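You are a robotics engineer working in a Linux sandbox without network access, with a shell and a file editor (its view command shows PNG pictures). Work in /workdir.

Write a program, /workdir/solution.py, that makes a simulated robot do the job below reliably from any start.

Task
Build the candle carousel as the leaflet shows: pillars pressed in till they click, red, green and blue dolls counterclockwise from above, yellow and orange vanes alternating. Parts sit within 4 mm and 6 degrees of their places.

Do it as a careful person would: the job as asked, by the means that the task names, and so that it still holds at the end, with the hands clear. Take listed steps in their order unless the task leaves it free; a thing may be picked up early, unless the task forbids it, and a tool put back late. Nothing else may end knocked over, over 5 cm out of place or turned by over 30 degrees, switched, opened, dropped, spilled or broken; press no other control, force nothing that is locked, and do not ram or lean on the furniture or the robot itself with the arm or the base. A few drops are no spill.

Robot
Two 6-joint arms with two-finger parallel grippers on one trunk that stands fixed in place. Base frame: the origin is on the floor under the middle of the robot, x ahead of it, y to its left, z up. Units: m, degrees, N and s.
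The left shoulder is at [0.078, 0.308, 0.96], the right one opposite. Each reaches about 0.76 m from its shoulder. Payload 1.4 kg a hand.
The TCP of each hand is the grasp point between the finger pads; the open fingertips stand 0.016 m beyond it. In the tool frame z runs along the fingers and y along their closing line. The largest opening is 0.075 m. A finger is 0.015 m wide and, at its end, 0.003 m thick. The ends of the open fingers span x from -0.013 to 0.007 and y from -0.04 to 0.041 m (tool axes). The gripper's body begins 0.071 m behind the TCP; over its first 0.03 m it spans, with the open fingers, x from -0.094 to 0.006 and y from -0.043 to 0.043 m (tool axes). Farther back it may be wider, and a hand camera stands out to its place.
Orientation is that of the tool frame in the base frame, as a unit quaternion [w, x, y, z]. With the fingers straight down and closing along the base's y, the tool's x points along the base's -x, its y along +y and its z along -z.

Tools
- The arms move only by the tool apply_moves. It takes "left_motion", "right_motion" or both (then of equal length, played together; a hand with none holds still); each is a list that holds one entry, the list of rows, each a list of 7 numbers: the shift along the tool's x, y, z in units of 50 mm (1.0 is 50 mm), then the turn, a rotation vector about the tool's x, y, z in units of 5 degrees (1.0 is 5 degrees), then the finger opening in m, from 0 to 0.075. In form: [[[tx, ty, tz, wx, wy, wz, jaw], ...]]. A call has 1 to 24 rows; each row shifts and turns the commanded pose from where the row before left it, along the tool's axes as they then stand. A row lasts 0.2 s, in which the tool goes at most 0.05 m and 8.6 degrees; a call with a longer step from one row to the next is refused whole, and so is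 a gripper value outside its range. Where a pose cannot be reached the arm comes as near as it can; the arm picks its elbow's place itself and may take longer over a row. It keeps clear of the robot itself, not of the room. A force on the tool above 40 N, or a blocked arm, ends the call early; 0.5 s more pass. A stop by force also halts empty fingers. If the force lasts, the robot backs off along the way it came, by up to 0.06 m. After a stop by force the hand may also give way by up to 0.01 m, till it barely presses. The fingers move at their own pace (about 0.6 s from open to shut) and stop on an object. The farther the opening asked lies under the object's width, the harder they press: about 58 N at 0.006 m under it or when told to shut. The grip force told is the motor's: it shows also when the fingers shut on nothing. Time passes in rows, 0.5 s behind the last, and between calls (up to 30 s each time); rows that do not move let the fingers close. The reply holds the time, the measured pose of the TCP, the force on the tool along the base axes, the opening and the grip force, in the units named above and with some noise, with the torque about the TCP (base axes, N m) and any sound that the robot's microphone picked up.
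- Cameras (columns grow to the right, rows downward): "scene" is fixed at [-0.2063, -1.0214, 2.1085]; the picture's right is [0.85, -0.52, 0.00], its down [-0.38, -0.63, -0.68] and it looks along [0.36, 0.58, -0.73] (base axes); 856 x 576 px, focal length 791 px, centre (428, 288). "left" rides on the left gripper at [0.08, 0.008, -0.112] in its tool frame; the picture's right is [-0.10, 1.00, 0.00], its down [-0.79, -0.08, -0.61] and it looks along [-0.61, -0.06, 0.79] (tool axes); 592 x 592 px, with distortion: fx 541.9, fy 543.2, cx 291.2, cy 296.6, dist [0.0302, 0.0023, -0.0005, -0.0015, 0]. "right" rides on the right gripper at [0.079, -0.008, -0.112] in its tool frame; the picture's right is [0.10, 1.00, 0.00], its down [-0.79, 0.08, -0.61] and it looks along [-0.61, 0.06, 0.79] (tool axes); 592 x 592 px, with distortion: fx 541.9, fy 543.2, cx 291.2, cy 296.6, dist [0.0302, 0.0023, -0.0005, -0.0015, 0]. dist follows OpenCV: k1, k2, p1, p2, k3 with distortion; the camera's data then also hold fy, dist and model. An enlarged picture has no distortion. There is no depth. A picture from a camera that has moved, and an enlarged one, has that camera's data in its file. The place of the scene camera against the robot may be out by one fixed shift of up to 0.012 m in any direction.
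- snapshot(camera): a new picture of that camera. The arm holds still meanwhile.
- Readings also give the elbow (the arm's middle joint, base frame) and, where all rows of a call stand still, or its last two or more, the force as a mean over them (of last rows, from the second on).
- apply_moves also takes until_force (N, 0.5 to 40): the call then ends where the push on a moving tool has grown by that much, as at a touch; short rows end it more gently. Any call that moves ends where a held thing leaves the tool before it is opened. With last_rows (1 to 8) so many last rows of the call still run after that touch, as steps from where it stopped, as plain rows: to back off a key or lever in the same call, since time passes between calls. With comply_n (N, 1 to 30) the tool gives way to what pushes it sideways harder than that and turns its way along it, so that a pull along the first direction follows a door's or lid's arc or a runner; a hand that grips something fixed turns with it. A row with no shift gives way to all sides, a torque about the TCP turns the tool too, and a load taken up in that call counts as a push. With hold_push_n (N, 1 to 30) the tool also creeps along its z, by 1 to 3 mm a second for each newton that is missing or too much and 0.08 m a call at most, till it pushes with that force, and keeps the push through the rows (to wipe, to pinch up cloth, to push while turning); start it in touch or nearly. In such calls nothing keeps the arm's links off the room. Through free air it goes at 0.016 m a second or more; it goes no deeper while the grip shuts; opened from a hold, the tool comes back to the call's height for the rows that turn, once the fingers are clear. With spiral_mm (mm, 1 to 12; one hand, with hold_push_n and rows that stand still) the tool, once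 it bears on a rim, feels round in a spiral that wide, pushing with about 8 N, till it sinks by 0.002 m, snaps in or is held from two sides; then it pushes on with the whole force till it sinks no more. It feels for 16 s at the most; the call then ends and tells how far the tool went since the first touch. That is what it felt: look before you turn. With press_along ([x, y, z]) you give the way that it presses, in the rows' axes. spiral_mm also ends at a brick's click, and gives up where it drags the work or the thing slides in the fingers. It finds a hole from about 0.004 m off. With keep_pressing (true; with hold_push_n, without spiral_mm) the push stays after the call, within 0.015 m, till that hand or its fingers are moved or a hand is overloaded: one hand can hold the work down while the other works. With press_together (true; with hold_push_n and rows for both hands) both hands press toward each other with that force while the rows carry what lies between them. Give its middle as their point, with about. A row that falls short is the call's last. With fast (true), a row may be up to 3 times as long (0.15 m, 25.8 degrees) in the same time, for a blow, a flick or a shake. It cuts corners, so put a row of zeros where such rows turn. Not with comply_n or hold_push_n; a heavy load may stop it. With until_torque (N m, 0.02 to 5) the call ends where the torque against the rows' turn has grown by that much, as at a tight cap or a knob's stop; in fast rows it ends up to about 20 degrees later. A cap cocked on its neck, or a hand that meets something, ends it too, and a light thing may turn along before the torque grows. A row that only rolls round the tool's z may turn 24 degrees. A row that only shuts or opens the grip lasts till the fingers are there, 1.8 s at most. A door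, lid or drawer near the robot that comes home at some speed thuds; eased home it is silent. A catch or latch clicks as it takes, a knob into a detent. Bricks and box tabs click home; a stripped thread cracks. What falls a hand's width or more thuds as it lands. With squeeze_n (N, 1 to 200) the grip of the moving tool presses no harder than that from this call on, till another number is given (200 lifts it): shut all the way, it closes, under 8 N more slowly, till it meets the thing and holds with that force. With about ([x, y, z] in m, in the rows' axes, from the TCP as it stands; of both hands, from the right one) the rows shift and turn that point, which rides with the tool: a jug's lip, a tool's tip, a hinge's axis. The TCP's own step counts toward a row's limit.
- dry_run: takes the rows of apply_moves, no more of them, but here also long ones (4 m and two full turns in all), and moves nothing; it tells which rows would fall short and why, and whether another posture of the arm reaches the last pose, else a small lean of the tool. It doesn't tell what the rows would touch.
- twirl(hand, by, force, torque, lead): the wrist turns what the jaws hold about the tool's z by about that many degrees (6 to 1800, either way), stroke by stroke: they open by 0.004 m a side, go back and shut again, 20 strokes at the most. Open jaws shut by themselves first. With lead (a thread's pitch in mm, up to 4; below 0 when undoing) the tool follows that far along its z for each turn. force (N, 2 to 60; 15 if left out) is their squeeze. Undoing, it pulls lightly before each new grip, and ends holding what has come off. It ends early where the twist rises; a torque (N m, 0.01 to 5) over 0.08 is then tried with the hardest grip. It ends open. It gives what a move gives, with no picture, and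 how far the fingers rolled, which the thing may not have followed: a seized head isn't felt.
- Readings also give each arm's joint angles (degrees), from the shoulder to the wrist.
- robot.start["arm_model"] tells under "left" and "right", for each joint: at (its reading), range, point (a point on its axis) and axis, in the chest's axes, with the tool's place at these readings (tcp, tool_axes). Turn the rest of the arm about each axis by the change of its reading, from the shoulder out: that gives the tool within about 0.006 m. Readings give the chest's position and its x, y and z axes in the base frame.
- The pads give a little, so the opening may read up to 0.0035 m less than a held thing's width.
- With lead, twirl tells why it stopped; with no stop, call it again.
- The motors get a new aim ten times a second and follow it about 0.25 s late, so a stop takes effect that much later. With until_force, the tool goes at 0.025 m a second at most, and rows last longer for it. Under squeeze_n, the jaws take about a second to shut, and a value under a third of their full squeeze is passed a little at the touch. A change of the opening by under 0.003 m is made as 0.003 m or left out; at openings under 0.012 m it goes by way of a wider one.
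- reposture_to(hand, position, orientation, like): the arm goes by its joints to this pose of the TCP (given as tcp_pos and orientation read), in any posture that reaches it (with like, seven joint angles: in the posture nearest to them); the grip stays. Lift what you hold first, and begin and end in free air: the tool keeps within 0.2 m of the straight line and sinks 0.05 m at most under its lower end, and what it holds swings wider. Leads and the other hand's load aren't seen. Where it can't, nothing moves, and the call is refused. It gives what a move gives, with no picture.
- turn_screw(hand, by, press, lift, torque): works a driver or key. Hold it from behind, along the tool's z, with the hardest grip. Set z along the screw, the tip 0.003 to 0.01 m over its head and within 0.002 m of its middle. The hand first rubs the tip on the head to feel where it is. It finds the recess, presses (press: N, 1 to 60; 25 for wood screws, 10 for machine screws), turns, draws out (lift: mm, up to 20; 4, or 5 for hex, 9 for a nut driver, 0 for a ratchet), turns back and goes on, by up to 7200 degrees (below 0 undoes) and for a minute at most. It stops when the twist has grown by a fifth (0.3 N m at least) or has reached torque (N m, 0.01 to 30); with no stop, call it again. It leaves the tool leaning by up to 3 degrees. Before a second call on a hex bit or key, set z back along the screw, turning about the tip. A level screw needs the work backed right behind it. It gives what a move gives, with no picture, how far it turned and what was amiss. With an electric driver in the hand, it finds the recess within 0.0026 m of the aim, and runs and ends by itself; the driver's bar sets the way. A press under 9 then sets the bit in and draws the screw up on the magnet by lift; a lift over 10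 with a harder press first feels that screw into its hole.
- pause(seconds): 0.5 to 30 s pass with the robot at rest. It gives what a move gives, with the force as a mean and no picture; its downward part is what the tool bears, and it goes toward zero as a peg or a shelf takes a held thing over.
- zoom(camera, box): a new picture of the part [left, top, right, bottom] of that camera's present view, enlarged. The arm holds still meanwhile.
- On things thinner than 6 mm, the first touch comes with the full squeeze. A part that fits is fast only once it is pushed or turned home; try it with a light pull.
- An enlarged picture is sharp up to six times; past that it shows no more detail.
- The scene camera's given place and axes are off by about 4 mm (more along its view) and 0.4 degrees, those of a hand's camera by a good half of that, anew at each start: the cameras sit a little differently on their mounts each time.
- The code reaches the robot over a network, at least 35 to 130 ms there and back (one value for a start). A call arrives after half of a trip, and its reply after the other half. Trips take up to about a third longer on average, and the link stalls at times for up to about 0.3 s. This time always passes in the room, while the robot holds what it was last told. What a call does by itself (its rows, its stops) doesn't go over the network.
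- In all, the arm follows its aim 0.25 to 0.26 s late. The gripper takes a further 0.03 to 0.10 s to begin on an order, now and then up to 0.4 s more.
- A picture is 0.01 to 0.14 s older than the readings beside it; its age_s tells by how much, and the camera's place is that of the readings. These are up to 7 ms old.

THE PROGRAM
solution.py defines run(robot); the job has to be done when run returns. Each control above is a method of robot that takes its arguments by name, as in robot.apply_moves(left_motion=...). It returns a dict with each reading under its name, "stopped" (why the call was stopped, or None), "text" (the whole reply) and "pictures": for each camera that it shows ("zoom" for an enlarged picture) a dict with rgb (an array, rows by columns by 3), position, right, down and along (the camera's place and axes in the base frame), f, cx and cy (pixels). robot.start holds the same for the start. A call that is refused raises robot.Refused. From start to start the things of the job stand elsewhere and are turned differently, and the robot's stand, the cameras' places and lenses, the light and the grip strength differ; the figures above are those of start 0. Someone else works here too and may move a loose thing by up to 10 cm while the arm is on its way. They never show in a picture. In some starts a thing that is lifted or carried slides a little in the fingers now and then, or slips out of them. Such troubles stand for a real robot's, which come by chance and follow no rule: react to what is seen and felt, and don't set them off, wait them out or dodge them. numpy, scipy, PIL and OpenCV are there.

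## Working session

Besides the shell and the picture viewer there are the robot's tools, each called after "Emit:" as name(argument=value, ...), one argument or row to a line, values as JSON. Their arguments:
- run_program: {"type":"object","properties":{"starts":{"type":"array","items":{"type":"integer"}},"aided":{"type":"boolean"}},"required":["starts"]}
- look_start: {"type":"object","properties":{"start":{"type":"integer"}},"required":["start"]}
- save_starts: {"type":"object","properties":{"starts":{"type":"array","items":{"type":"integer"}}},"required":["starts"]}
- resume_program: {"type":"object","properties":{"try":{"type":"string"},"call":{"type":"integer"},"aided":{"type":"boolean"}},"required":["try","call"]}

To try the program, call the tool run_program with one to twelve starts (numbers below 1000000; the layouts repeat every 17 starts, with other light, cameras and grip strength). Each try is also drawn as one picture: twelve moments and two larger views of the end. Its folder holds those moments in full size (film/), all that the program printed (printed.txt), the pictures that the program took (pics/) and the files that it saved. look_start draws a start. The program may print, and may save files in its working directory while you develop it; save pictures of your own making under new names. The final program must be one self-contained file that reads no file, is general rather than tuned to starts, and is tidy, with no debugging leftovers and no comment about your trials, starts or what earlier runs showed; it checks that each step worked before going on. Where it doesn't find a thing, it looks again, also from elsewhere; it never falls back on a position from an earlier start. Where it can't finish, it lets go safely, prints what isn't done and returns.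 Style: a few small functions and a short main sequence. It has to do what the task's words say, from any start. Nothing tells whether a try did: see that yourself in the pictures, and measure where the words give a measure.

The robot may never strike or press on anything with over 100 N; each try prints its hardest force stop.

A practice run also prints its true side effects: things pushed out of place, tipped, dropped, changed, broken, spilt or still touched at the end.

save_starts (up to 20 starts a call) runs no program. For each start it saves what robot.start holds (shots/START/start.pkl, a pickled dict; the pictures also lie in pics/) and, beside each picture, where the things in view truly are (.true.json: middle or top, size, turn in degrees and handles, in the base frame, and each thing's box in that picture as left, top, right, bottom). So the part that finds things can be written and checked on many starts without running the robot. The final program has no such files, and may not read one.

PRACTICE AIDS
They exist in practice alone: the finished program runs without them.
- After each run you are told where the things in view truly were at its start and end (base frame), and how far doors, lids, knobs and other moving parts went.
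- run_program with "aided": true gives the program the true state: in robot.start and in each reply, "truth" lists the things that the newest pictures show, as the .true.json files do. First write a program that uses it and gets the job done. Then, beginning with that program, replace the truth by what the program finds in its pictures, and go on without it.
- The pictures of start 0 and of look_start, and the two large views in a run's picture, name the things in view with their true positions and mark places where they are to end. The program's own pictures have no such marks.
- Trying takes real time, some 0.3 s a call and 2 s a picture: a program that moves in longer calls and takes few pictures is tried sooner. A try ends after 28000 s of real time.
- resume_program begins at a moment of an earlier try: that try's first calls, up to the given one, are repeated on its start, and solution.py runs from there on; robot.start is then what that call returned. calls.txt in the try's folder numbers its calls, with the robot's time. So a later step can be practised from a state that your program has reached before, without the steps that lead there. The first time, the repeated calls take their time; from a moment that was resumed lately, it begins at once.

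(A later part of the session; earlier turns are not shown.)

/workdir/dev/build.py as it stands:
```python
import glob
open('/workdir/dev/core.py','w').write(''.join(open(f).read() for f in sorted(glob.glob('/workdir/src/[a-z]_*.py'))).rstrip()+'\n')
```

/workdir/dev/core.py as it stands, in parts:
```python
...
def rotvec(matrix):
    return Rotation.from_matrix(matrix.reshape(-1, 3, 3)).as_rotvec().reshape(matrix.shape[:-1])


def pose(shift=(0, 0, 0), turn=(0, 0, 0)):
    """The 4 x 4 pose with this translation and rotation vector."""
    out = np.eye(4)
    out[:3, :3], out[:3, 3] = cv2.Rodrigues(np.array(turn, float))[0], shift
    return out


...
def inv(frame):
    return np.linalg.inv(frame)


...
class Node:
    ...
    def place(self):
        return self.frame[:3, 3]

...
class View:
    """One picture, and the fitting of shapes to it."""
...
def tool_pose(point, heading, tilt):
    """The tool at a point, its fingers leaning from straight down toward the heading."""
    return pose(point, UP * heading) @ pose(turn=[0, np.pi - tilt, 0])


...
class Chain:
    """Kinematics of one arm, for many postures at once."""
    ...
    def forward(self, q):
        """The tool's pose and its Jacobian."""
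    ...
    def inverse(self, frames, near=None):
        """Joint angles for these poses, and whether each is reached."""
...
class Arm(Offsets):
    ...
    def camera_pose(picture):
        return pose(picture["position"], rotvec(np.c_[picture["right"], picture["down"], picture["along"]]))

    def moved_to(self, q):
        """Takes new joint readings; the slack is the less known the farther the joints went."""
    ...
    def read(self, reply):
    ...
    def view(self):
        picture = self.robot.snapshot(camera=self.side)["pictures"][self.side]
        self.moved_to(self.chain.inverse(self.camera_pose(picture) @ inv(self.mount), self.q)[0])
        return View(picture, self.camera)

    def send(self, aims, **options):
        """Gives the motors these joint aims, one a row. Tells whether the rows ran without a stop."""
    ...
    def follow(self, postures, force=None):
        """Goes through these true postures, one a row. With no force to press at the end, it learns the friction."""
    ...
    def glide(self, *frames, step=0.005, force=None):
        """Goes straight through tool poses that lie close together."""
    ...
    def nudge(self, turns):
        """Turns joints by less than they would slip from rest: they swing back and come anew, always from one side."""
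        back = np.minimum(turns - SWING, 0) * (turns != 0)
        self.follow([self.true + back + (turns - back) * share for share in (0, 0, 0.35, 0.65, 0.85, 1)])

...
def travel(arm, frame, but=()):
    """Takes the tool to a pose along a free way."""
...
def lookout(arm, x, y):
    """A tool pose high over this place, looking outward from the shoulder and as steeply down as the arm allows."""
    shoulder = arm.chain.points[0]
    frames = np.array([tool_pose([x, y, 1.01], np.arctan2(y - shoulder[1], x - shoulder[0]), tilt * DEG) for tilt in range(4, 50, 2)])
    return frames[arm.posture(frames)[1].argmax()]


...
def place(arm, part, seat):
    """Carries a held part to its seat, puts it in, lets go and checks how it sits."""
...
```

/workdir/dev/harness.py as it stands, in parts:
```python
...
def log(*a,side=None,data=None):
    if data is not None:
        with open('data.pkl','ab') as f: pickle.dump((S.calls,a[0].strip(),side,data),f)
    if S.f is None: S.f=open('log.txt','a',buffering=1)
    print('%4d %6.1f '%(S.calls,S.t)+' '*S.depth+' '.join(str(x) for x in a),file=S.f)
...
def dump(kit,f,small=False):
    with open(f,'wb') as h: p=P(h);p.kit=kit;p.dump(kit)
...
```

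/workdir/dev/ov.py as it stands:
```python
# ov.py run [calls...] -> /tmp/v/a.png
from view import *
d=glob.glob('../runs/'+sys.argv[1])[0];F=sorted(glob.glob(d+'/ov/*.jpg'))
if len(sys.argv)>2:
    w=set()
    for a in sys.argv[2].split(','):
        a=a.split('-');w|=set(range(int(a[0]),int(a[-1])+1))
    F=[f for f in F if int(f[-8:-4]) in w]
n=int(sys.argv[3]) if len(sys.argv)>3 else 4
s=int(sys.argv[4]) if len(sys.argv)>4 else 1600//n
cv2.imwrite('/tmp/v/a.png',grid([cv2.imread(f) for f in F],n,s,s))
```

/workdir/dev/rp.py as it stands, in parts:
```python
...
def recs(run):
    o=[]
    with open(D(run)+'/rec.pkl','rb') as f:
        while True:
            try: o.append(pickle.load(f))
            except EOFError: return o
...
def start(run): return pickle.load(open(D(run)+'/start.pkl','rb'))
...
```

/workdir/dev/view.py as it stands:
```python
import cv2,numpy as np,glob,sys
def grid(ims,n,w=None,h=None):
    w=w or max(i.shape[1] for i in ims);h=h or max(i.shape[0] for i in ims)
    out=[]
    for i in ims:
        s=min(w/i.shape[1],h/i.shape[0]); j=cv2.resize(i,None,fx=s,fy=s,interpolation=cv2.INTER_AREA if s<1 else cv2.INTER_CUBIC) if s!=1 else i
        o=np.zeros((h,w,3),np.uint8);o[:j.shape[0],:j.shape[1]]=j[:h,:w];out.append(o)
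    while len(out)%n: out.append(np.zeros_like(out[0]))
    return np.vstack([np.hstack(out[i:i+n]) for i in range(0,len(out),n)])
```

```bash
cd /workdir; for s in 0 5 1 13; do echo == $s; grep -E 'dipped|seen|pushed|sits|FAILED|left to go|CHECK' runs/014_start$s/log.txt | cut -c1-110 | awk '{$2="";print}' | tr -s ' ' | paste -sd'|' | cut -c1-1500; done; tail -12 runs/014_start5/log.txt | cut -c1-200
```

```text
== 0
15 CHECKPOINT 1 real 46 cpu 6 pics 6|15 left to go [-73.3 -5.8 0. ] 44.91650033458744|31 left to go [-4.1 7.2 0. ] 3.8735498751173574|32 CHECKPOINT 2 real 98 cpu 8 pics 11|69 dipped [ 0.9 -0.4 14.9]|70 seen [ 0.5 -0.4 15.5]|81 dipped [-0. -0.4 13.8]|82 seen [-0.5 -0.6 14.4]|89 dipped [ 1.2 0.4 15.2]|90 seen [ 0.6 1. 15.8]|101 dipped [-0.2 -1.1 14.2]|102 seen [-0.5 -1.2 14.6]|131 dipped [ 1.1 -0.8 19.5]|132 seen [ 1. -0.9 20. ]|162 dipped [-0.5 -0.5 22.5]|163 seen [-1.6 -0.4 22.5]|193 dipped [ 4.2 4.5 30.1]|194 seen [ 3.9 3.4 30.4]|224 dipped [ 8.8 1.1 32.8]|225 seen [ 8.4 0.9 33.2]|255 dipped [ 5.1 2.1 30.3]|256 seen [ 2.1 1.2 27.2]|267 dipped [ 2.2 -0.7 18.9]|268 seen [ 1.8 -0.3 19.1]|269 FAILED the turntable did not go in|269 FAILED the turntable did not go in
== 5
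15 CHECKPOINT 1 real 45 cpu 7 pics 6|15 left to go [-77.2 -8.5 0. ] 45.26457640787406|31 left to go [-4.5 15.3 0. ] 9.243169448183789|51 left to go [-1.9 10.3 0. ] 2.486651347467749|52 CHECKPOINT 2 real 145 cpu 12 pics 18|75 dipped [-0.3 -1. 12.9]|76 seen [-0.4 -0.1 12.5]|81 dipped [ 0.1 -0.4 12.7]|82 seen [-0.3 -0.1 11.5]|83 pushed [-1. -0.8 2.6]|84 seen [-0.3 -0.1 0.7]|88 sits [-0.1 -0.4 0.7] [0.6 0. 0. ]|90 CHECKPOINT 3 real 250 cpu 19 pics 33|90 left to go [ 0. -0. -0.] 26.950974329224646|108 left to go [-0. 0. -0.] 0.5056234641714117|125 FAILED the red doll is not where it should be|125 FAILED the red doll is not where it should be|125 FAILED the red doll is not where it should be
== 1
15 CHECKPOINT 1 real 45 cpu 6 pics 6|15 left to go [-65.4 -9. 0. ] 45.38189118413462|31 left to go [-2.8 5.9 0. ] 0.53384274856771|32 CHECKPOINT 2 real 96 cpu 8 pics 11|55 dipped [-0.1 -0.4 12.6]|56 seen [-0.6 -0.3 12.8]|71 dipped [ 0.5 -0.5 10.3]|72 seen [-0.7 -0.3 9.6]|73 pushed [-0.4 0.6 2.1]|74 seen [-0.6 -0.2 0.9]|78 sits [ 0. -0.3 0.8] [ 0.3 -0. 0. ]|80 CHECKPOINT 3 real 230 cpu 17 pics 31|80 left to go [ 0. -0. -0.] 25.168102752800845|96 left to go [-0. -0. -0.] -0.10163080444657772|111 FAILED the red doll is not where it should be|111 FAILED the red doll is not where it should be|111 FAILED the red doll is not where it should be
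== 13
15 CHECKPOINT 1 real 47 cpu 5 pics 6|15 left to go [-33.5 -6. 0. ] 45.404968754840404|33 left to go [16.8 0.5 0. ] 7.594895125746438|49 left to go [-1.7 2.2 -0. ] -1.7111941924348648|50 CHECKPOINT 2 real 139 cpu 10 pics 17|94 dipped [ 1.9 -0.1 14.4]|95 seen [ 2. 0.2 15. ]|112 dipped [ 0.5 -0. 13.7]|113 seen [ 0.5 0.1 14. ]|126 dipped [ 1.1 -0.9 13.4]|127 seen [ 0.5 0.1 13.3]|150 dipped [ 2.5 -0.2 22.1]|151 seen [ 2.4 -0.2 22.4]|154 dipped [ 1.9 0. 22. ]|155 seen [ 2.3 -0.2 22.4]|160 dipped [ 1.5 -0.2 20.8]|161 seen [ 1.8 -0.3 21. ]|180 dipped [ 1.5 1.3 21. ]|181 seen [ 1.5 1.3 21.1]|186 dipped [ 4. 0.3 21.4]|187 seen [ 3.6 0.8 21.7]|190 dipped [ 3.6 0.5 21.7]|191 seen [ 3.6 0.7 21.9]|221 dipped [ 5.9 0.7 28.5]|222 seen [ 6.1 -0.2 28.9]|223 FAILED the turntable did not go in|223 FAILED the turntable did not go in
 120  189.4         J [ -6 -10   7  13   0   1] [ 0 -1  0  1  0  0] 0
 121  191.4         J [-5  0 11 45  2 -1] [ 0 -1 -1  1  0  0] 0
 122  191.4  place left red doll
 122  191.4   travel left
 122  191.4      fits bridge:0.91 reddol:0.61
 124  205.9          J [-9  0 -5 37 45 16] [ 1  1  1 -1  1  1] None
 124  205.9   line_up left red doll
 125  205.9    FAILED the red doll is not where it should be
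 125  205.9   FAILED the red doll is not where it should be
 125  205.9  FAILED the red doll is not where it should be
 125  205.9 GAVE UP the red doll is not where it should be
 125  205.9   fits base:0.85 vane:0.61 rack:0.60 vane:0.65 tealig:0.63 vane:0.65 vane:0.69 vane:0.54 vane:0.80 turnta:0.72 reddol:0.54 reddol:0.54 reddol:0.54
```

```bash
cd /workdir/dev; ls ../runs/014_start5/ov | tail -8 | tr '\n' ' '; python3 ov.py 014_start5 100-125 4 400
```

```text
0100.jpg 0108.jpg 0111.jpg 0113.jpg 0115.jpg 0117.jpg 0122.jpg 0125.jpg 
```

View /tmp/v/a.png

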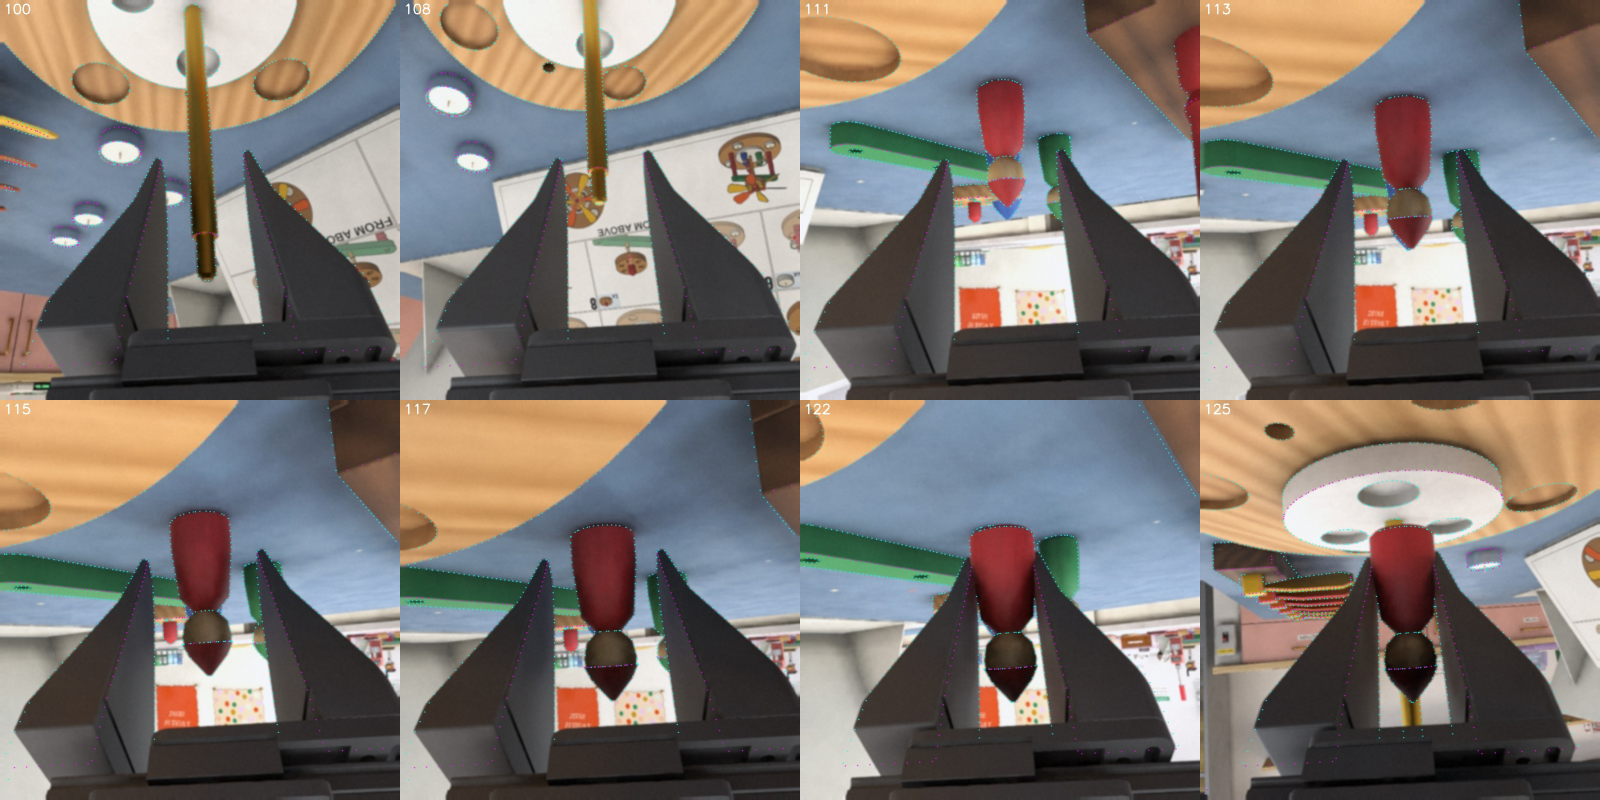

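```bash
cd /workdir/dev; cat > jd.py <<'E'
import pickle,glob,numpy as np,sys
np.set_printoptions(precision=2,suppress=True,linewidth=200)
DEG=np.pi/180
def load(run):
    o=[]
    with open(run+'/data.pkl','rb') as f:
        while True:
            try: o.append(pickle.load(f))
            except EOFError: return o
if __name__=='__main__':
  for n,_,side,(q,aim,w,force,qs) in load(glob.glob('../runs/'+sys.argv[1])[0]):
    if int(sys.argv[2])<=n<=int(sys.argv[3]): print(n,side[0],force,' | '.join('%+d %5.2f %5.2f'%(w[j],(aim-q)[j]/DEG,(q-qs[0])[j]/DEG) for j in range(1,5)))
E
python3 jd.py 014_start13 50 150
```

```text
51 l None -1 -1.39 -43.58 | +1  0.89 32.10 | -1 -1.12 -2.97 | +0 -0.94 -2.40
53 l None +1  1.18  4.74 | +1  0.77  3.81 | -1 -1.05 -7.07 | +0  0.16  0.23
55 l None +1  1.14  2.00 | +1  0.82  0.91 | -1 -1.00 -2.81 | +1  0.57  0.54
57 l None +1  1.19  1.68 | +1  0.61  0.78 | -1 -0.86 -2.35 | +0  0.72  0.00
61 l 0 +0 -1.85 -0.77 | -1 -1.51 -1.68 | +1  1.68  2.92 | +0 -0.24  0.07
62 l 0 -1 -1.90 -1.05 | -1 -1.37 -3.15 | +1  0.57  5.21 | +0 -0.72 -0.30
65 l None +1  1.26 34.26 | +1  0.36 -51.16 | -1 -1.04 15.99 | +0  0.32 -0.44
67 l None +1  0.93  0.22 | +1  0.13  3.81 | +1  0.73 -4.11 | +1  0.62 -0.35
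69 l None +1  0.91  0.13 | +1 -0.01 -0.75 | +1  0.91  0.20 | +1  0.63  0.04
71 l None +0 -0.33  0.09 | +0 -0.24 -0.22 | +1  0.81 -0.04 | +1  1.03 -0.17
73 l None +0 -0.31  0.07 | +0 -0.32 -0.14 | +1  1.11 -0.18 | +1  0.90  0.38
75 l None +0 -0.30  0.06 | +0 -0.38 -0.08 | +1  0.69  0.65 | +1  0.76  0.22
77 l None +0 -0.37  0.13 | +0 -0.41 -0.05 | +1  0.86 -0.26 | +0 -0.05 -0.01
79 l None +1  0.79  0.13 | +1 -0.38 -0.35 | +1  1.09  0.34 | +1  0.70 -0.01
81 l None +0 -0.27 -0.02 | +0 -0.56 -0.10 | +1  1.18 -0.33 | +1  0.78  0.26
83 l None +0 -0.37  0.07 | +0 -0.48 -0.18 | +1  0.88  0.49 | +0  0.00 -0.07
85 l None +1  0.45  0.22 | +1 -0.07 -0.47 | +1  0.70  0.48 | +1  0.93 -0.26
87 l None +0 -0.45  0.03 | +0 -0.50 -0.11 | +1  0.64 -0.04 | +0 -0.01 -0.03
89 l None +0 -0.52  0.10 | +0 -0.43 -0.18 | +1  0.38  0.23 | +0 -0.12  0.08
91 l None +0 -0.52  0.10 | +0 -0.37 -0.24 | +1  0.85 -0.52 | +0 -0.09  0.05
93 l None +0 -0.44  0.02 | +0 -0.52 -0.10 | +1  0.91  0.24 | +0 -0.11  0.07
94 l 0.5 +0  1.33  0.35 | +0 -0.59  0.08 | +0  0.04 -0.09 | +0 -0.07  0.03
96 l 0 +0 -1.38 -0.09 | +0 -2.14 -0.24 | +1  1.19  0.93 | +0 -0.02 -0.02
98 l None +1  0.32  0.22 | +1 -0.18 -0.72 | +1  0.43  0.44 | +1  0.77  0.36
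100 l None +0 -0.51 -0.00 | +0 -0.51 -0.13 | +1  1.00 -0.80 | +0 -0.02 -0.03
102 l None +0 -0.57  0.06 | +0 -0.56 -0.09 | +1  0.83  0.46 | +0 -0.11  0.06
104 l None +0 -0.63  0.11 | +0 -0.42 -0.22 | +1  0.52  0.40 | +1  0.94 -0.04
106 l None +0 -0.63  0.11 | +0 -0.45 -0.19 | +1  0.33  0.19 | +1  0.81  0.36
108 l None +0 -0.62  0.10 | +0 -0.39 -0.25 | +1  0.78 -0.46 | +0  0.06 -0.09
110 l None +0 -0.56  0.05 | +0 -0.37 -0.27 | +1  0.46  0.55 | +0 -0.03 -0.00
112 l 0.5 +1  0.91  0.76 | +0 -0.33 -0.20 | +0 -0.29  0.11 | +0 -0.07  0.03
114 l 0 +0 -0.57  0.01 | -1 -1.25 -1.39 | +1  0.54  1.60 | +0 -0.06  0.03
116 l None +0 -0.67  0.16 | +0  0.00 -0.65 | +1  0.23 -0.22 | +1  0.96  0.02
118 l None +0 -0.61  0.09 | +0 -0.35 -0.29 | +1  0.36  0.07 | +1  0.94  0.25
120 l None +0 -0.56  0.04 | +0 -0.49 -0.16 | +1  0.64 -0.08 | +1  0.80  0.26
122 l None +0 -0.60  0.08 | +0 -0.43 -0.21 | +1  0.35  0.54 | +1  0.65  0.15
124 l None +0 -0.65  0.14 | +0 -0.35 -0.29 | +0 -0.53  0.18 | +1  0.89 -0.24
126 l 0.5 +1  0.83  1.18 | +0 -0.31 -0.22 | +0 -0.36  0.08 | +0  0.06 -0.11
128 l 0 +0 -0.53 -0.01 | -1 -0.78 -2.04 | +1  0.29  1.86 | +0 -0.08  0.04
130 l None +0 -0.65  0.13 | +0 -0.21 -0.44 | +1  0.62 -0.40 | +1  0.83 -0.13
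132 l None +1 -1.31 -0.08 | +1  1.63  2.23 | +1  0.54 -2.37 | +1  1.27 -0.27
134 l None +1 -1.35 -0.69 | +1  0.97  1.26 | +1  1.56 -0.82 | +1  1.25 -0.00
136 l None +1 -1.72 -0.22 | +1  1.02  0.24 | +1  1.64  0.38 | +1  0.98  0.43
138 l None +1 -1.86  0.07 | +1  0.80 -0.24 | +1  1.40  0.93 | +1  1.14 -0.11
140 l None +1 -1.78  0.12 | +1  0.43 -0.50 | +1  0.82  1.18 | +1  0.96  0.19
142 l None +1 -2.34  0.02 | +1  0.63  0.33 | +1  0.86 -0.96 | +1  0.94 -0.06
144 l None +0 -1.52  0.09 | +1  0.32 -2.04 | +1  0.89  1.67 | +1  0.84  0.03
146 l None +0 -1.77  0.05 | +0 -0.05 -0.14 | +1  0.56  0.04 | +0  0.10 -0.09
148 l None +0 -1.75  0.03 | +0 -0.08 -0.12 | +1  0.63 -0.09 | +0 -0.03  0.05
150 l 0.5 +0 -0.46  0.14 | +0  0.06 -0.14 | +0 -0.17  0.07 | +0 -0.04  0.04
```

```bash
cd /workdir/dev; python3 - <<'E'
from rp import *
np.set_printoptions(precision=2)
run='014_start13'
ch=Chain(start(run),'left')
print(start(run)['arm_model']['left'])
R=recs(run)
for n,name,k,r in R:
    if name=='apply_moves' and 'left_motion' in k and (n<64 and n%3==0 or 100<n<112):
        q=np.radians(r['left_joint angles'])[JOINTS];F=ch.forward(q)[0]
        w=r['left_orientation'];T=pose(r['left_tcp_pos'],Rotation.from_quat([*w[1:],w[0]]).as_rotvec())
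        print(n,r['left_joint angles'],(T[:3,3]-F[:3,3])*1e3,rotvec(T[:3,:3]@F[:3,:3].T)/DEG)
E
```

```text
{'at': [-23.79, 6.75, 0.0, 102.81, 71.68, 90.23, -23.14], 'range': [[-148.0, 173.0], [-88.0, 118.0], [0.0, 0.0], [2.0, 175.0], [-88.0, 88.0], [2.0, 178.0], [-118.0, 118.0]], 'point': [[0.06, 0.3, -0.0409], [0.0783, 0.308, 0.0], [0.0783, 0.308, 0.0], [0.1067, 0.3206, 0.2622], [0.3363, 0.4218, 0.2367], [0.371, 0.4371, 0.1619], [0.3341, 0.421, 0.1274]], 'axis': [[0.0, 0.0, -1.0], [-0.4033, 0.9151, 0.0], [0.0, 0.0, 0.0], [-0.4033, 0.9151, 0.0], [-0.4033, 0.9151, 0.0], [0.9148, 0.4032, -0.0216], [0.0214, 0.005, 0.9998]], 'slides': [False, False, False, False, False, False, False], 'tcp': [0.2873, 0.4198, -0.0026], 'tool_axes': [[-0.9997, -0.0112, 0.0215], [-0.0113, 0.9999, -0.0048], [-0.0214, -0.005, -0.9998]]}
3 [29.0, 27.5, 0.0, 62.7, 83.9, 90.0, 0.3] [ 0.02 -0.02  0.25] [-0.03 -0.14 -0.06]
18 [16.4, 55.6, 0.0, 68.4, 26.7, 75.6, -26.6] [0.19 0.27 0.24] [-0.04  0.08 -0.01]
24 [16.9, 60.1, 0.0, 64.2, 25.0, 75.8, -26.0] [-0.23  0.14 -0.18] [0.   0.05 0.05]
27 [17.0, 60.1, 0.0, 64.1, 25.0, 76.1, -25.1] [0.55 0.51 0.47] [-0.08 -0.05  0.09]
30 [23.7, 36.5, 0.0, 109.9, 0.7, 103.1, 19.3] [0.45 0.08 0.36] [ 0.03 -0.03  0.05]
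36 [20.8, 51.6, 0.0, 71.4, 47.6, 92.4, 6.1] [0.11 0.37 0.31] [-0.02  0.06 -0.03]
42 [20.7, 55.0, 0.0, 70.4, 44.6, 92.4, 5.0] [-0.09 -0.19  0.38] [-0.   -0.04  0.03]
45 [20.2, 52.3, 0.0, 75.4, 42.2, 94.2, 18.3] [-0.16  0.28  0.27] [ 0.07  0.01 -0.07]
48 [20.4, 47.5, 0.0, 75.1, 48.1, 94.2, 19.2] [ 0.29 -0.02  0.46] [ 0.01 -0.04 -0.06]
51 [-18.0, 3.7, 0.0, 107.4, 45.0, 91.8, 1.3] [-0.18  0.32 -0.08] [-0.02 -0.04 -0.03]
57 [-18.3, 11.6, 0.0, 113.5, 32.4, 92.4, 1.0] [ 0.4   0.04 -0.01] [ 0.03 -0.02  0.08]
60 [-18.1, 11.6, 0.0, 113.4, 32.4, 92.3, 1.1] [-0.48  0.29  0.  ] [ 0.06  0.11 -0.02]
102 [33.3, 44.1, 0.0, 60.6, 52.6, 91.2, 0.5] [ 0.18 -0.09  0.3 ] [-0.11 -0.06  0.08]
104 [33.3, 44.1, 0.0, 60.6, 52.8, 91.1, 0.5] [-0.06  0.19  0.28] [0.09 0.04 0.05]
106 [33.3, 44.1, 0.0, 60.5, 52.9, 91.4, 0.5] [-0.04  0.56 -0.27] [0.05 0.13 0.08]
108 [33.3, 44.1, 0.0, 60.5, 52.3, 91.3, 0.5] [-0.07  0.48  0.18] [ 0.05 -0.02  0.08]
110 [33.3, 44.1, 0.0, 60.4, 52.7, 91.3, 0.5] [-0.13  0.5   0.32] [0.09 0.02 0.08]
```

```bash
cd /workdir; python3 - <<'E'
import pickle,numpy as np
np.set_printoptions(precision=2,suppress=True,linewidth=200)
for r in('013_start0','013_start5'):
    o=pickle.load(open('/workdir/runs/%s/out.pkl'%r,'rb'))
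    for h in(30,50):
      for st in((1.4,3),(1.4,1),(.7,1),(2.2,6)):
        E=np.array([e[[3,4]] for a,J,s,e,m in o if a==h and s==st and J==[3,4]]);print(r[-1],h,st,E[:,0],E[:,1])
E
python3 - <<'E'
import json,glob
f=sorted(glob.glob('/workdir/runs/014_start13/pics/*.json'))[20];print(open(f).read()[:600])
E
```

```text
0 30 (1.4, 3) [ 0.18  0.12 -0.    0.35  0.44] [-0.36 -0.13 -0.03 -0.09 -0.35]
0 30 (1.4, 1) [-0.48 -0.17  0.29 -0.53 -0.13] [-0.51 -0.21 -0.22 -0.17 -0.21]
0 30 (0.7, 1) [-0.16 -0.11 -0.46 -0.06 -0.13] [-0.18  0.25 -0.06 -0.23 -0.1 ]
0 30 (2.2, 6) [0.02 0.16 0.35 0.02 0.17] [-0.33 -0.35 -0.24 -0.12 -0.24]
0 50 (1.4, 3) [0.5  0.28 0.48 0.04 0.58] [-0.09  0.02 -0.2  -0.15 -0.29]
0 50 (1.4, 1) [0.82 0.02 0.81 0.48 0.55] [-0.32  0.04 -0.3  -0.23 -0.25]
0 50 (0.7, 1) [0.23 0.78 0.73 0.97 0.87] [-0.01 -0.09 -0.21 -0.08  0.15]
0 50 (2.2, 6) [ 0.33  0.2   0.79  0.18 -0.04] [-0.31 -0.03 -0.28 -0.18 -0.18]
5 30 (1.4, 3) [0.1  0.28 0.26 0.26 0.57] [-0.06 -0.11 -0.11  0.11 -0.03]
5 30 (1.4, 1) [ 0.26  0.17  0.1   0.38 -0.08] [ 0.   -0.32 -0.12  0.05 -0.12]
5 30 (0.7, 1) [ 0.44 -0.25 -0.13  0.19 -0.04] [-0.09 -0.12 -0.05 -0.13 -0.02]
5 30 (2.2, 6) [ 0.2  -0.25  0.01 -0.2  -0.55] [ 0.09 -0.03 -0.04 -0.11  0.06]
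5 50 (1.4, 3) [-0.76 -0.37 -0.89 -0.65 -0.89] [-0.32  0.02 -0.01 -0.26 -0.21]
5 50 (1.4, 1) [-0.27 -0.98 -1.14 -0.43 -0.35] [-0.05 -0.28 -0.32 -0.06 -0.06]
5 50 (0.7, 1) [-0.37 -0.62 -0.42 -0.61 -0.8 ] [-0.05 -0.3   0.08 -0.38 -0.27]
5 50 (2.2, 6) [-0.5  -0.53 -0.47 -0.81 -0.58] [-0.13 -0.06 -0.39 -0.03 -0.19]
{"position": [0.2731, 0.376, 1.0238], "right": [-0.2549, 0.9651, 0.0604], "down": [0.4735, 0.0701, 0.878], "along": [0.8431, 0.2525, -0.4749], "f": 541.9, "cx": 291.2, "cy": 296.6, "fy": 543.2, "dist": [0.0302, 0.0023, -0.0005, -0.0015, 0], "model": "radial", "age_s": 0.125}
```

```bash
cd /workdir; cp solution.py dev/sol_steps.py; cat > solution.py <<'E'
import sys
sys.path.insert(0,'/workdir/dev')
import harness,core,pickle
from core import *
def exp(kit):
    out=[];rng=np.random.default_rng(1);a=kit.right;a.jaw=.03
    a.glide(lookout(a,*a.place[:2]),step=.03)
    travel(a,tool_pose([.49,0.02,.95],42*DEG,36*DEG));q0=a.q.copy()
    m=np.array([0,0,0,1,1,0.])
    for k in range(3): a.nudge(m*1e-4);a.follow([a.true+m*2*DEG,a.true+m*2*DEG,a.true+m*DEG,a.true]) 
    c,h=a.friction.lag.T;hold=a.q+c;h=h/DEG
    S={'slow':[-1.6-h,-1.6-h,h-1.04,h-.56,h-.24,h,h,h],'step':[-1.6-h,-1.6-h,h,h,h],'big':[-3-h,-3-h,h,h,h],
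       'dith':[(h+x)*(-1)**i for i,x in enumerate((2.4,2.1,1.8,1.5,1.2,1,.8,.6,.4,.2,0))]+[0*h],
       'dith2':[(h+x)*(-1)**i for i,x in enumerate((1.6,1.2,.9,.6,.4,.2,0)) for _ in(0,1)]+[0*h],
       'ramp':[-2-h,-2-h,h-1.2,h-.4,h+.4,0*h,0*h],'crawl':[-1-h,-1-h]+[h-x for x in np.arange(1,-.01,-.125)]+[h]}
    for name,rows in S.items():
        for k in range(16):
            off=(0 if k<6 else (k-6)*.1)*DEG*m
            a.send([hold+off+m*r*DEG for r in rows]);out.append((name,off/DEG,(a.q-hold+c-off)/DEG))
    for big in(.6,1,1.5):
        for k in range(8):
            q=a.q.copy();s=(-1)**(k//4);b=np.where(m>0,a.q+c,hold)
            a.send([b+m*s*(h+big)*DEG,b,b]);out.append(('pulse%.1f'%big,s*m,(a.q-q)/DEG))
    pickle.dump((out,c/DEG,h),open('out.pkl','wb'))
def run(robot):
    harness.run(robot,lambda kit:[lambda:exp(kit)])
E
python3 - <<'E'
p='/workdir/src/d_arm.py';s=open(p).read()
s=s.replace('''        picture = self.robot.snapshot(camera=self.side)["pictures"][self.side]
        self.moved_to(self.chain.inverse(self.camera_pose(picture) @ inv(self.mount), self.q)[0])
        return View(picture, self.camera)
''','''        picture = self.robot.snapshot(camera=self.side)["pictures"][self.side]
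        log('      C', data=inv(self.chain.forward(self.q)[0]) @ self.camera_pose(picture), side=self.side)
        return View(picture, self.camera)
''')
open(p,'w').write(s)
p='/workdir/dev/harness.py';s=open(p).read()
s=s.replace("    if S.f is None:","    if a[0].strip()=='C': return\n    if S.f is None:")
open(p,'w').write(s)
E
cd dev; python3 build.py
```

```text
(no output)
```

Emit:
run_program(
  starts=[0,13],
)

```text
start 0: the program ran to its end; ended at 338 s after 145 calls; force stops 0; side effects: none; picture: runs/015_start0/film.png
truly, at the start (base frame, m): carousel base middle [0.562, 0.048, 0.75], turned -90.0 degrees; doll turntable middle [0.415, 0.415, 0.834], turned -104.0 degrees; green carousel doll middle [0.533, 0.33, 0.773], turned -68.0 degrees; carousel bridge middle [0.639, 0.271, 0.747], turned -74.0 degrees; rotor hub middle [0.571, 0.438, 0.762], turned -102.0 degrees; yellow vane middle [0.424, -0.166, 0.766], turned 6.0 degrees; orange vane middle [0.429, -0.216, 0.766], turned 6.0 degrees; yellow vane middle [0.445, -0.365, 0.766], turned 6.0 degrees; orange vane middle [0.435, -0.266, 0.766], turned 6.0 degrees; yellow vane middle [0.451, -0.415, 0.766], turned 6.0 degrees; orange vane middle [0.44, -0.315, 0.766], turned 6.0 degrees; tea light middle [0.641, -0.133, 0.748], turned -90.0 degrees; tea light middle [0.549, -0.149, 0.748], turned -71.0 degrees; tea light middle [0.542, -0.267, 0.748], turned -124.0 degrees; tea light middle [0.548, -0.342, 0.748], turned -125.0 degrees; turned pillar middle [0.392, 0.323, 0.82], turned -104.0 degrees
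truly, at the end (base frame, m): carousel base middle [0.562, 0.048, 0.75], turned -90.0 degrees; doll turntable middle [0.415, 0.415, 0.834], turned -104.0 degrees; red carousel doll middle [0.542, 0.214, 0.773], turned -90.0 degrees; green carousel doll middle [0.533, 0.33, 0.773], turned -68.0 degrees; blue carousel doll middle [0.498, 0.236, 0.773], turned -82.0 degrees; carousel bridge middle [0.639, 0.271, 0.747], turned -74.0 degrees; rotor hub middle [0.571, 0.438, 0.762], turned -102.0 degrees; yellow vane middle [0.424, -0.166, 0.766], turned 6.0 degrees; orange vane middle [0.429, -0.216, 0.766], turned 6.0 degrees; yellow vane middle [0.445, -0.365, 0.766], turned 6.0 degrees; orange vane middle [0.435, -0.266, 0.766], turned 6.0 degrees; yellow vane middle [0.451, -0.415, 0.766], turned 6.0 degrees; orange vane middle [0.44, -0.315, 0.766], turned 6.0 degrees; tea light middle [0.641, -0.133, 0.748], turned -90.0 degrees; tea light middle [0.549, -0.149, 0.748], turned -71.0 degrees; tea light middle [0.542, -0.267, 0.748], turned -124.0 degrees
ok t=338

start 13: the program ran to its end; ended at 334 s after 146 calls; force stops 0; side effects: none; picture: runs/015_start13/film.png
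truly, at the start (base frame, m): carousel base middle [0.522, 0.037, 0.75], turned -92.0 degrees; doll turntable middle [0.406, 0.416, 0.834], turned -77.0 degrees; red carousel doll middle [0.507, 0.221, 0.773], turned -84.0 degrees; green carousel doll middle [0.526, 0.342, 0.773], turned -90.0 degrees; blue carousel doll middle [0.525, 0.27, 0.773], turned -88.0 degrees; carousel bridge middle [0.615, 0.285, 0.747], turned -57.0 degrees; rotor hub middle [0.574, 0.489, 0.762], turned -86.0 degrees; yellow vane middle [0.419, -0.173, 0.766], turned 7.0 degrees; orange vane middle [0.425, -0.223, 0.766], turned 7.0 degrees; yellow vane middle [0.444, -0.372, 0.766], turned 7.0 degrees; orange vane middle [0.431, -0.273, 0.766], turned 7.0 degrees; yellow vane middle [0.45, -0.421, 0.766], turned 7.0 degrees; orange vane middle [0.437, -0.322, 0.766], turned 7.0 degrees; tea light middle [0.512, -0.126, 0.748], turned -94.0 degrees; tea light middle [0.517, -0.2, 0.748], turned -58.0 degrees; tea light middle [0.611, -0.177, 0.748], turned -128.0 degrees
truly, at the end (base frame, m): carousel base middle [0.522, 0.037, 0.75], turned -92.0 degrees; doll turntable middle [0.406, 0.416, 0.834], turned -77.0 degrees; green carousel doll middle [0.526, 0.342, 0.773], turned -90.0 degrees; blue carousel doll middle [0.525, 0.27, 0.773], turned -88.0 degrees; carousel bridge middle [0.615, 0.285, 0.747], turned -57.0 degrees; rotor hub middle [0.574, 0.489, 0.762], turned -86.0 degrees; yellow vane middle [0.419, -0.173, 0.766], turned 7.0 degrees; orange vane middle [0.425, -0.223, 0.766], turned 7.0 degrees; yellow vane middle [0.444, -0.372, 0.766], turned 7.0 degrees; orange vane middle [0.431, -0.273, 0.766], turned 7.0 degrees; yellow vane middle [0.45, -0.421, 0.766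], turned 7.0 degrees; orange vane middle [0.437, -0.322, 0.766], turned 7.0 degrees; tea light middle [0.512, -0.126, 0.748], turned -94.0 degrees; tea light middle [0.517, -0.2, 0.748], turned -58.0 degrees; tea light middle [0.611, -0.177, 0.748], turned -128.0 degrees; tea light middle [0.676, -0.383, 0.748], turned -74.0 degrees
ok t=334
```

```bash
cd /workdir; python3 - <<'E'
import pickle,numpy as np
np.set_printoptions(precision=2,suppress=True,linewidth=200)
for r in('015_start0','015_start13'):
    o,c,h=pickle.load(open('/workdir/runs/%s/out.pkl'%r,'rb'));print(r,c,h)
    for nm in dict.fromkeys(x[0] for x in o):
        E=np.array([e for n,off,e in o if n==nm])
        for j in(3,4): print('%8s'%nm,j+1,(E[:,j]*100).round().astype(int),'sd %.2f %.2f'%(E[:6,j].std(),E[6:,j].std()))
E
```

```text
015_start0 [ 0.06 -0.01 -0.12  0.1   0.   -0.  ] [0.35 1.54 1.23 1.38 1.14 0.8 ]
    slow 4 [ 29 -13 -54   8  16  46 -13  46  45  23  -3   2  36  65  78  49] sd 0.32 0.28
    slow 5 [ 22 -19  -8 -10  31   1   0 -10  -9   2   0  -8  -9 -10  31  22] sd 0.18 0.14
    step 4 [ 43  37  56  46  79  75  10 107  69  75  36  70  45  24  29  27] sd 0.16 0.29
    step 5 [  2 -29  21  11  32  11  11   0   2  22  30   1  22   2   0  12] sd 0.19 0.11
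     big 4 [23 33 54 46 55 44 52 41 39 57 56 35 -4 19 49 -3] sd 0.11 0.22
     big 5 [ 10  12   0  12  -9  20  22   0 -10   0   1  11  30  22   1   0] sd 0.09 0.12
    dith 4 [   1   12  -17    1  -60   21  -22  -45  -50  -60  -55  -39  -18  -65 -104 -104] sd 0.26 0.28
    dith 5 [29 12 10 29 11 30  1 11 10 20 31 21 22 10 22 21] sd 0.09 0.08
   dith2 4 [-58 -92 -90 -52 -71 -69 -52 -62 -42 -68 -46 -42 -71 -69 -61 -69] sd 0.15 0.11
   dith2 5 [21 19 12 11 22 31 21 19  1  2  0  2  0  0  2  1] sd 0.07 0.08
    ramp 4 [-110  -64  -45  -73 -107  -68  -53  -34  -57    8  -53  -69  -26  -25  -32  -34] sd 0.24 0.21
    ramp 5 [-39 -29 -29 -38 -39  -8 -11 -18 -21 -29  -8 -10 -20 -30 -31 -11] sd 0.11 0.08
   crawl 4 [-24  -1 -11 -33 -15 -62 -60 -73 -33 -73 -75 -81 -65 -52 -62 -61] sd 0.20 0.13
   crawl 5 [  1   2   0 -31  -8  -9  -9   1  13 -10 -18 -18 -28 -38 -41 -58] sd 0.11 0.20
pulse0.6 4 [ -8  -3  -1   3 -76 -73 -73 -82] sd 0.34 0.05
pulse0.6 5 [-22   1   0   0 -12 -10  -8 -12] sd 0.08 0.02
pulse1.0 4 [   0   -1    1    0 -104  -96  -75 -110] sd 0.47 0.18
pulse1.0 5 [ -1   0   2  -1 -30  -9 -11 -20] sd 0.11 0.04
pulse1.5 4 [  -3    8    3    0 -114 -100  -80 -113] sd 0.52 0.16
pulse1.5 5 [  0   1  11  18 -50 -29 -31 -29] sd 0.24 0.01
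015_start13 [-0.    0.35 -0.86  0.02  0.03  0.05] [0.3  1.76 1.35 0.97 1.12 0.75]
    slow 4 [-20 -17  32   2  12  -1  40   1   0 -17 -12   1  18  -1  -9   1] sd 0.18 0.16
    slow 5 [  9  -1  -1 -10 -12  -2   0  11 -20 -30 -10 -12 -11 -22  18  10] sd 0.07 0.15
    step 4 [ 19  68  69  -8  71  52   8  14  21  31 -19  11  29  -5  22  13] sd 0.30 0.15
    step 5 [ -2  29 -10   0 -11 -21 -12 -19   0 -20  -2 -20 -22 -20   8  -2] sd 0.16 0.10
     big 4 [-32  71  39  47  80  69  -1  -8  39   4  51   6  81  97   0 -94] sd 0.37 0.51
     big 5 [ -2 -11   8 -10  21 -11  -1  -1  11 -12   9 -31   8  28  18  10] sd 0.12 0.16
    dith 4 [ 36  19  27  12   9  20  32  11 -10  -4  -9 -19 -15 -62 -33 -62] sd 0.09 0.28
    dith 5 [ 27  20  28  39  19  -2 -11  -1 -11   8 -21 -30 -31 -32 -32 -50] sd 0.12 0.17
   dith2 4 [ -51   -8   -9  -67  -74  -30  -43  -80  -73 -110  -83  -70  -88 -100  -76 -133] sd 0.26 0.23
   dith2 5 [-30 -40 -41 -52 -51 -62 -60 -50 -50 -50 -61 -40 -50 -50 -50 -50] sd 0.10 0.06
    ramp 4 [-182 -102 -139 -143 -106  -97 -110 -121 -137  -98 -139 -103 -136  -89 -149 -137] sd 0.30 0.20
    ramp 5 [-71 -80 -81 -81 -72 -91 -72 -81 -92 -82 -90 -81 -91 -80 -91 -99] sd 0.07 0.08
   crawl 4 [-101 -159 -161 -179 -214 -196 -233 -260 -290 -307 -330 -303 -296 -332 -276 -298] sd 0.36 0.29
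   crawl 5 [ -82  -91  -41  -82  -70  -60  -82  -90  -91  -90 -100 -111 -121 -122 -130 -101] sd 0.16 0.16
pulse0.6 4 [-149 -162 -151 -128 -260 -237 -255 -240] sd 0.49 0.07
pulse0.6 5 [-29 -12  11  -2 -87 -71 -70 -79] sd 0.36 0.04
pulse1.0 4 [-171 -138 -243 -258 -302 -281 -308 -277] sd 0.59 0.15
pulse1.0 5 [ -1   0   0   1 -91 -68 -72 -59] sd 0.38 0.06
pulse1.5 4 [-244 -178 -191 -200 -277 -263 -278 -251] sd 0.38 0.14
pulse1.5 5 [  0  -1   1   0 -92 -79 -62 -70] sd 0.40 0.04
```

```bash
cd /workdir/dev; sed -n '110,111p' ../runs/015_start13/calls.txt | cut -c1-900; python3 - <<'E'
from rp import *
np.set_printoptions(precision=2,linewidth=200)
run='015_start13'
R=recs(run)
for n,name,k,r in R[8::6]:
    if name=='apply_moves': print(n,r['right_joint angles'],len(k['right_motion'][0]))
np.set_printoptions(precision=4)
print(np.array(R[110][2]['right_motion'][0]))
print(R[110][3]['text'])
E
```

```text
110 270.7 s apply_moves
111 273.7 s apply_moves
9 [35.7, 36.1, 0.0, 68.0, 41.0, 86.1, -4.9] 7
15 [35.7, 36.2, 0.0, 67.3, 41.0, 86.1, -4.9] 8
21 [35.7, 36.2, 0.0, 67.2, 41.5, 86.5, -5.0] 8
27 [35.7, 36.3, 0.0, 67.0, 41.7, 86.4, -4.9] 5
33 [35.7, 36.3, 0.0, 66.9, 41.2, 86.0, -4.9] 5
39 [35.6, 36.3, 0.0, 66.9, 41.6, 86.6, -5.0] 5
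45 [35.7, 36.3, 0.0, 66.9, 41.5, 86.0, -5.0] 5
51 [35.6, 36.4, 0.0, 66.8, 41.3, 86.3, -4.9] 5
57 [35.8, 36.3, 0.0, 67.6, 41.0, 87.1, -4.9] 5
63 [35.7, 36.3, 0.0, 67.5, 41.2, 86.1, -4.9] 15
69 [35.7, 36.2, 0.0, 68.0, 41.3, 86.3, -4.9] 15
75 [35.7, 36.1, 0.0, 68.8, 40.9, 85.7, -4.9] 15
81 [35.7, 35.9, 0.0, 69.2, 40.3, 85.7, -4.9] 15
87 [35.8, 35.7, 0.0, 69.3, 40.7, 86.3, -4.9] 15
93 [35.7, 35.6, 0.0, 69.8, 39.6, 85.3, -4.9] 7
99 [35.8, 35.6, 0.0, 69.7, 40.3, 85.6, -4.9] 7
105 [35.7, 35.5, 0.0, 69.7, 40.5, 86.0, -4.9] 7
111 [35.8, 35.4, 0.0, 70.6, 39.0, 85.5, -4.9] 12
117 [35.7, 35.1, 0.0, 72.0, 38.5, 85.5, -4.8] 12
123 [35.5, 35.0, 0.0, 72.4, 35.8, 85.6, -4.8] 3
129 [35.6, 34.8, 0.0, 72.6, 23.1, 82.6, -4.8] 3
135 [35.6, 34.7, 0.0, 72.8, 9.2, 81.0, -4.7] 3
141 [35.6, 34.7, 0.0, 73.1, -4.8, 79.7, -4.4] 3
[[-0.2612  0.165   0.0374 -0.5968 -0.6374 -0.0445  0.03  ]
 [ 0.     -0.     -0.      0.     -0.      0.      0.03  ]
 [ 0.1715 -0.1127 -0.0376  0.4146  0.4214  0.0327  0.03  ]
 [ 0.011  -0.0062 -0.0021  0.0228  0.027   0.0016  0.03  ]
 [ 0.011  -0.0062 -0.0021  0.0228  0.027   0.0015  0.03  ]
 [ 0.011  -0.0062 -0.0021  0.0228  0.027   0.0015  0.03  ]
 [ 0.011  -0.0062 -0.0021  0.0228  0.027   0.0014  0.03  ]
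 [ 0.011  -0.0062 -0.0021  0.0228  0.027   0.0014  0.03  ]
 [ 0.011  -0.0062 -0.0021  0.0228  0.027   0.0013  0.03  ]
 [ 0.011  -0.0062 -0.0021  0.0228  0.027   0.0013  0.03  ]
 [ 0.011  -0.0062 -0.0021  0.0228  0.027   0.0012  0.03  ]
 [-0.      0.      0.      0.      0.      0.      0.03  ]]
time: 273.7
left_tcp_pos: [0.2873, 0.4198, 0.9577]
left_orientation: [-0.01, -0.005, 1.0, -0.003]
left_force: [-1.0, -0.3, 0.6]
left_torque: [0.01, 0.01, 0.03]
left_finger_gap: 0.0751
left_grip_force: 0.1
left_joint angles: [-23.8, 6.7, 0.0, 102.8, 71.7, 90.2, -23.1]
left_elbow: [0.1071, 0.3209, 1.2221]
right_tcp_pos: [0.4817, 0.0152, 0.9433]
right_orientation: [0.279, -0.342, 0.89, 0.116]
right_force: [3.3, 1.8, 0.6]
right_torque: [0.12, -0.04, 0.08]
right_finger_gap: 0.0301
right_grip_force: 0.1
right_joint angles: [35.8, 35.4, 0.0, 70.6, 39.0, 85.5, -4.9]
right_elbow: [0.1999, -0.199, 1.175]
right joints allow a turn about the tool's z of: [120.0, -110.0]
chest position: [-0.0, -0.0001, 0.96]
chest axes: [[1.0, 0.0, 0.0], [0.0, 1.0, 0.0], [0.0, 0.0, 1.0]]
```

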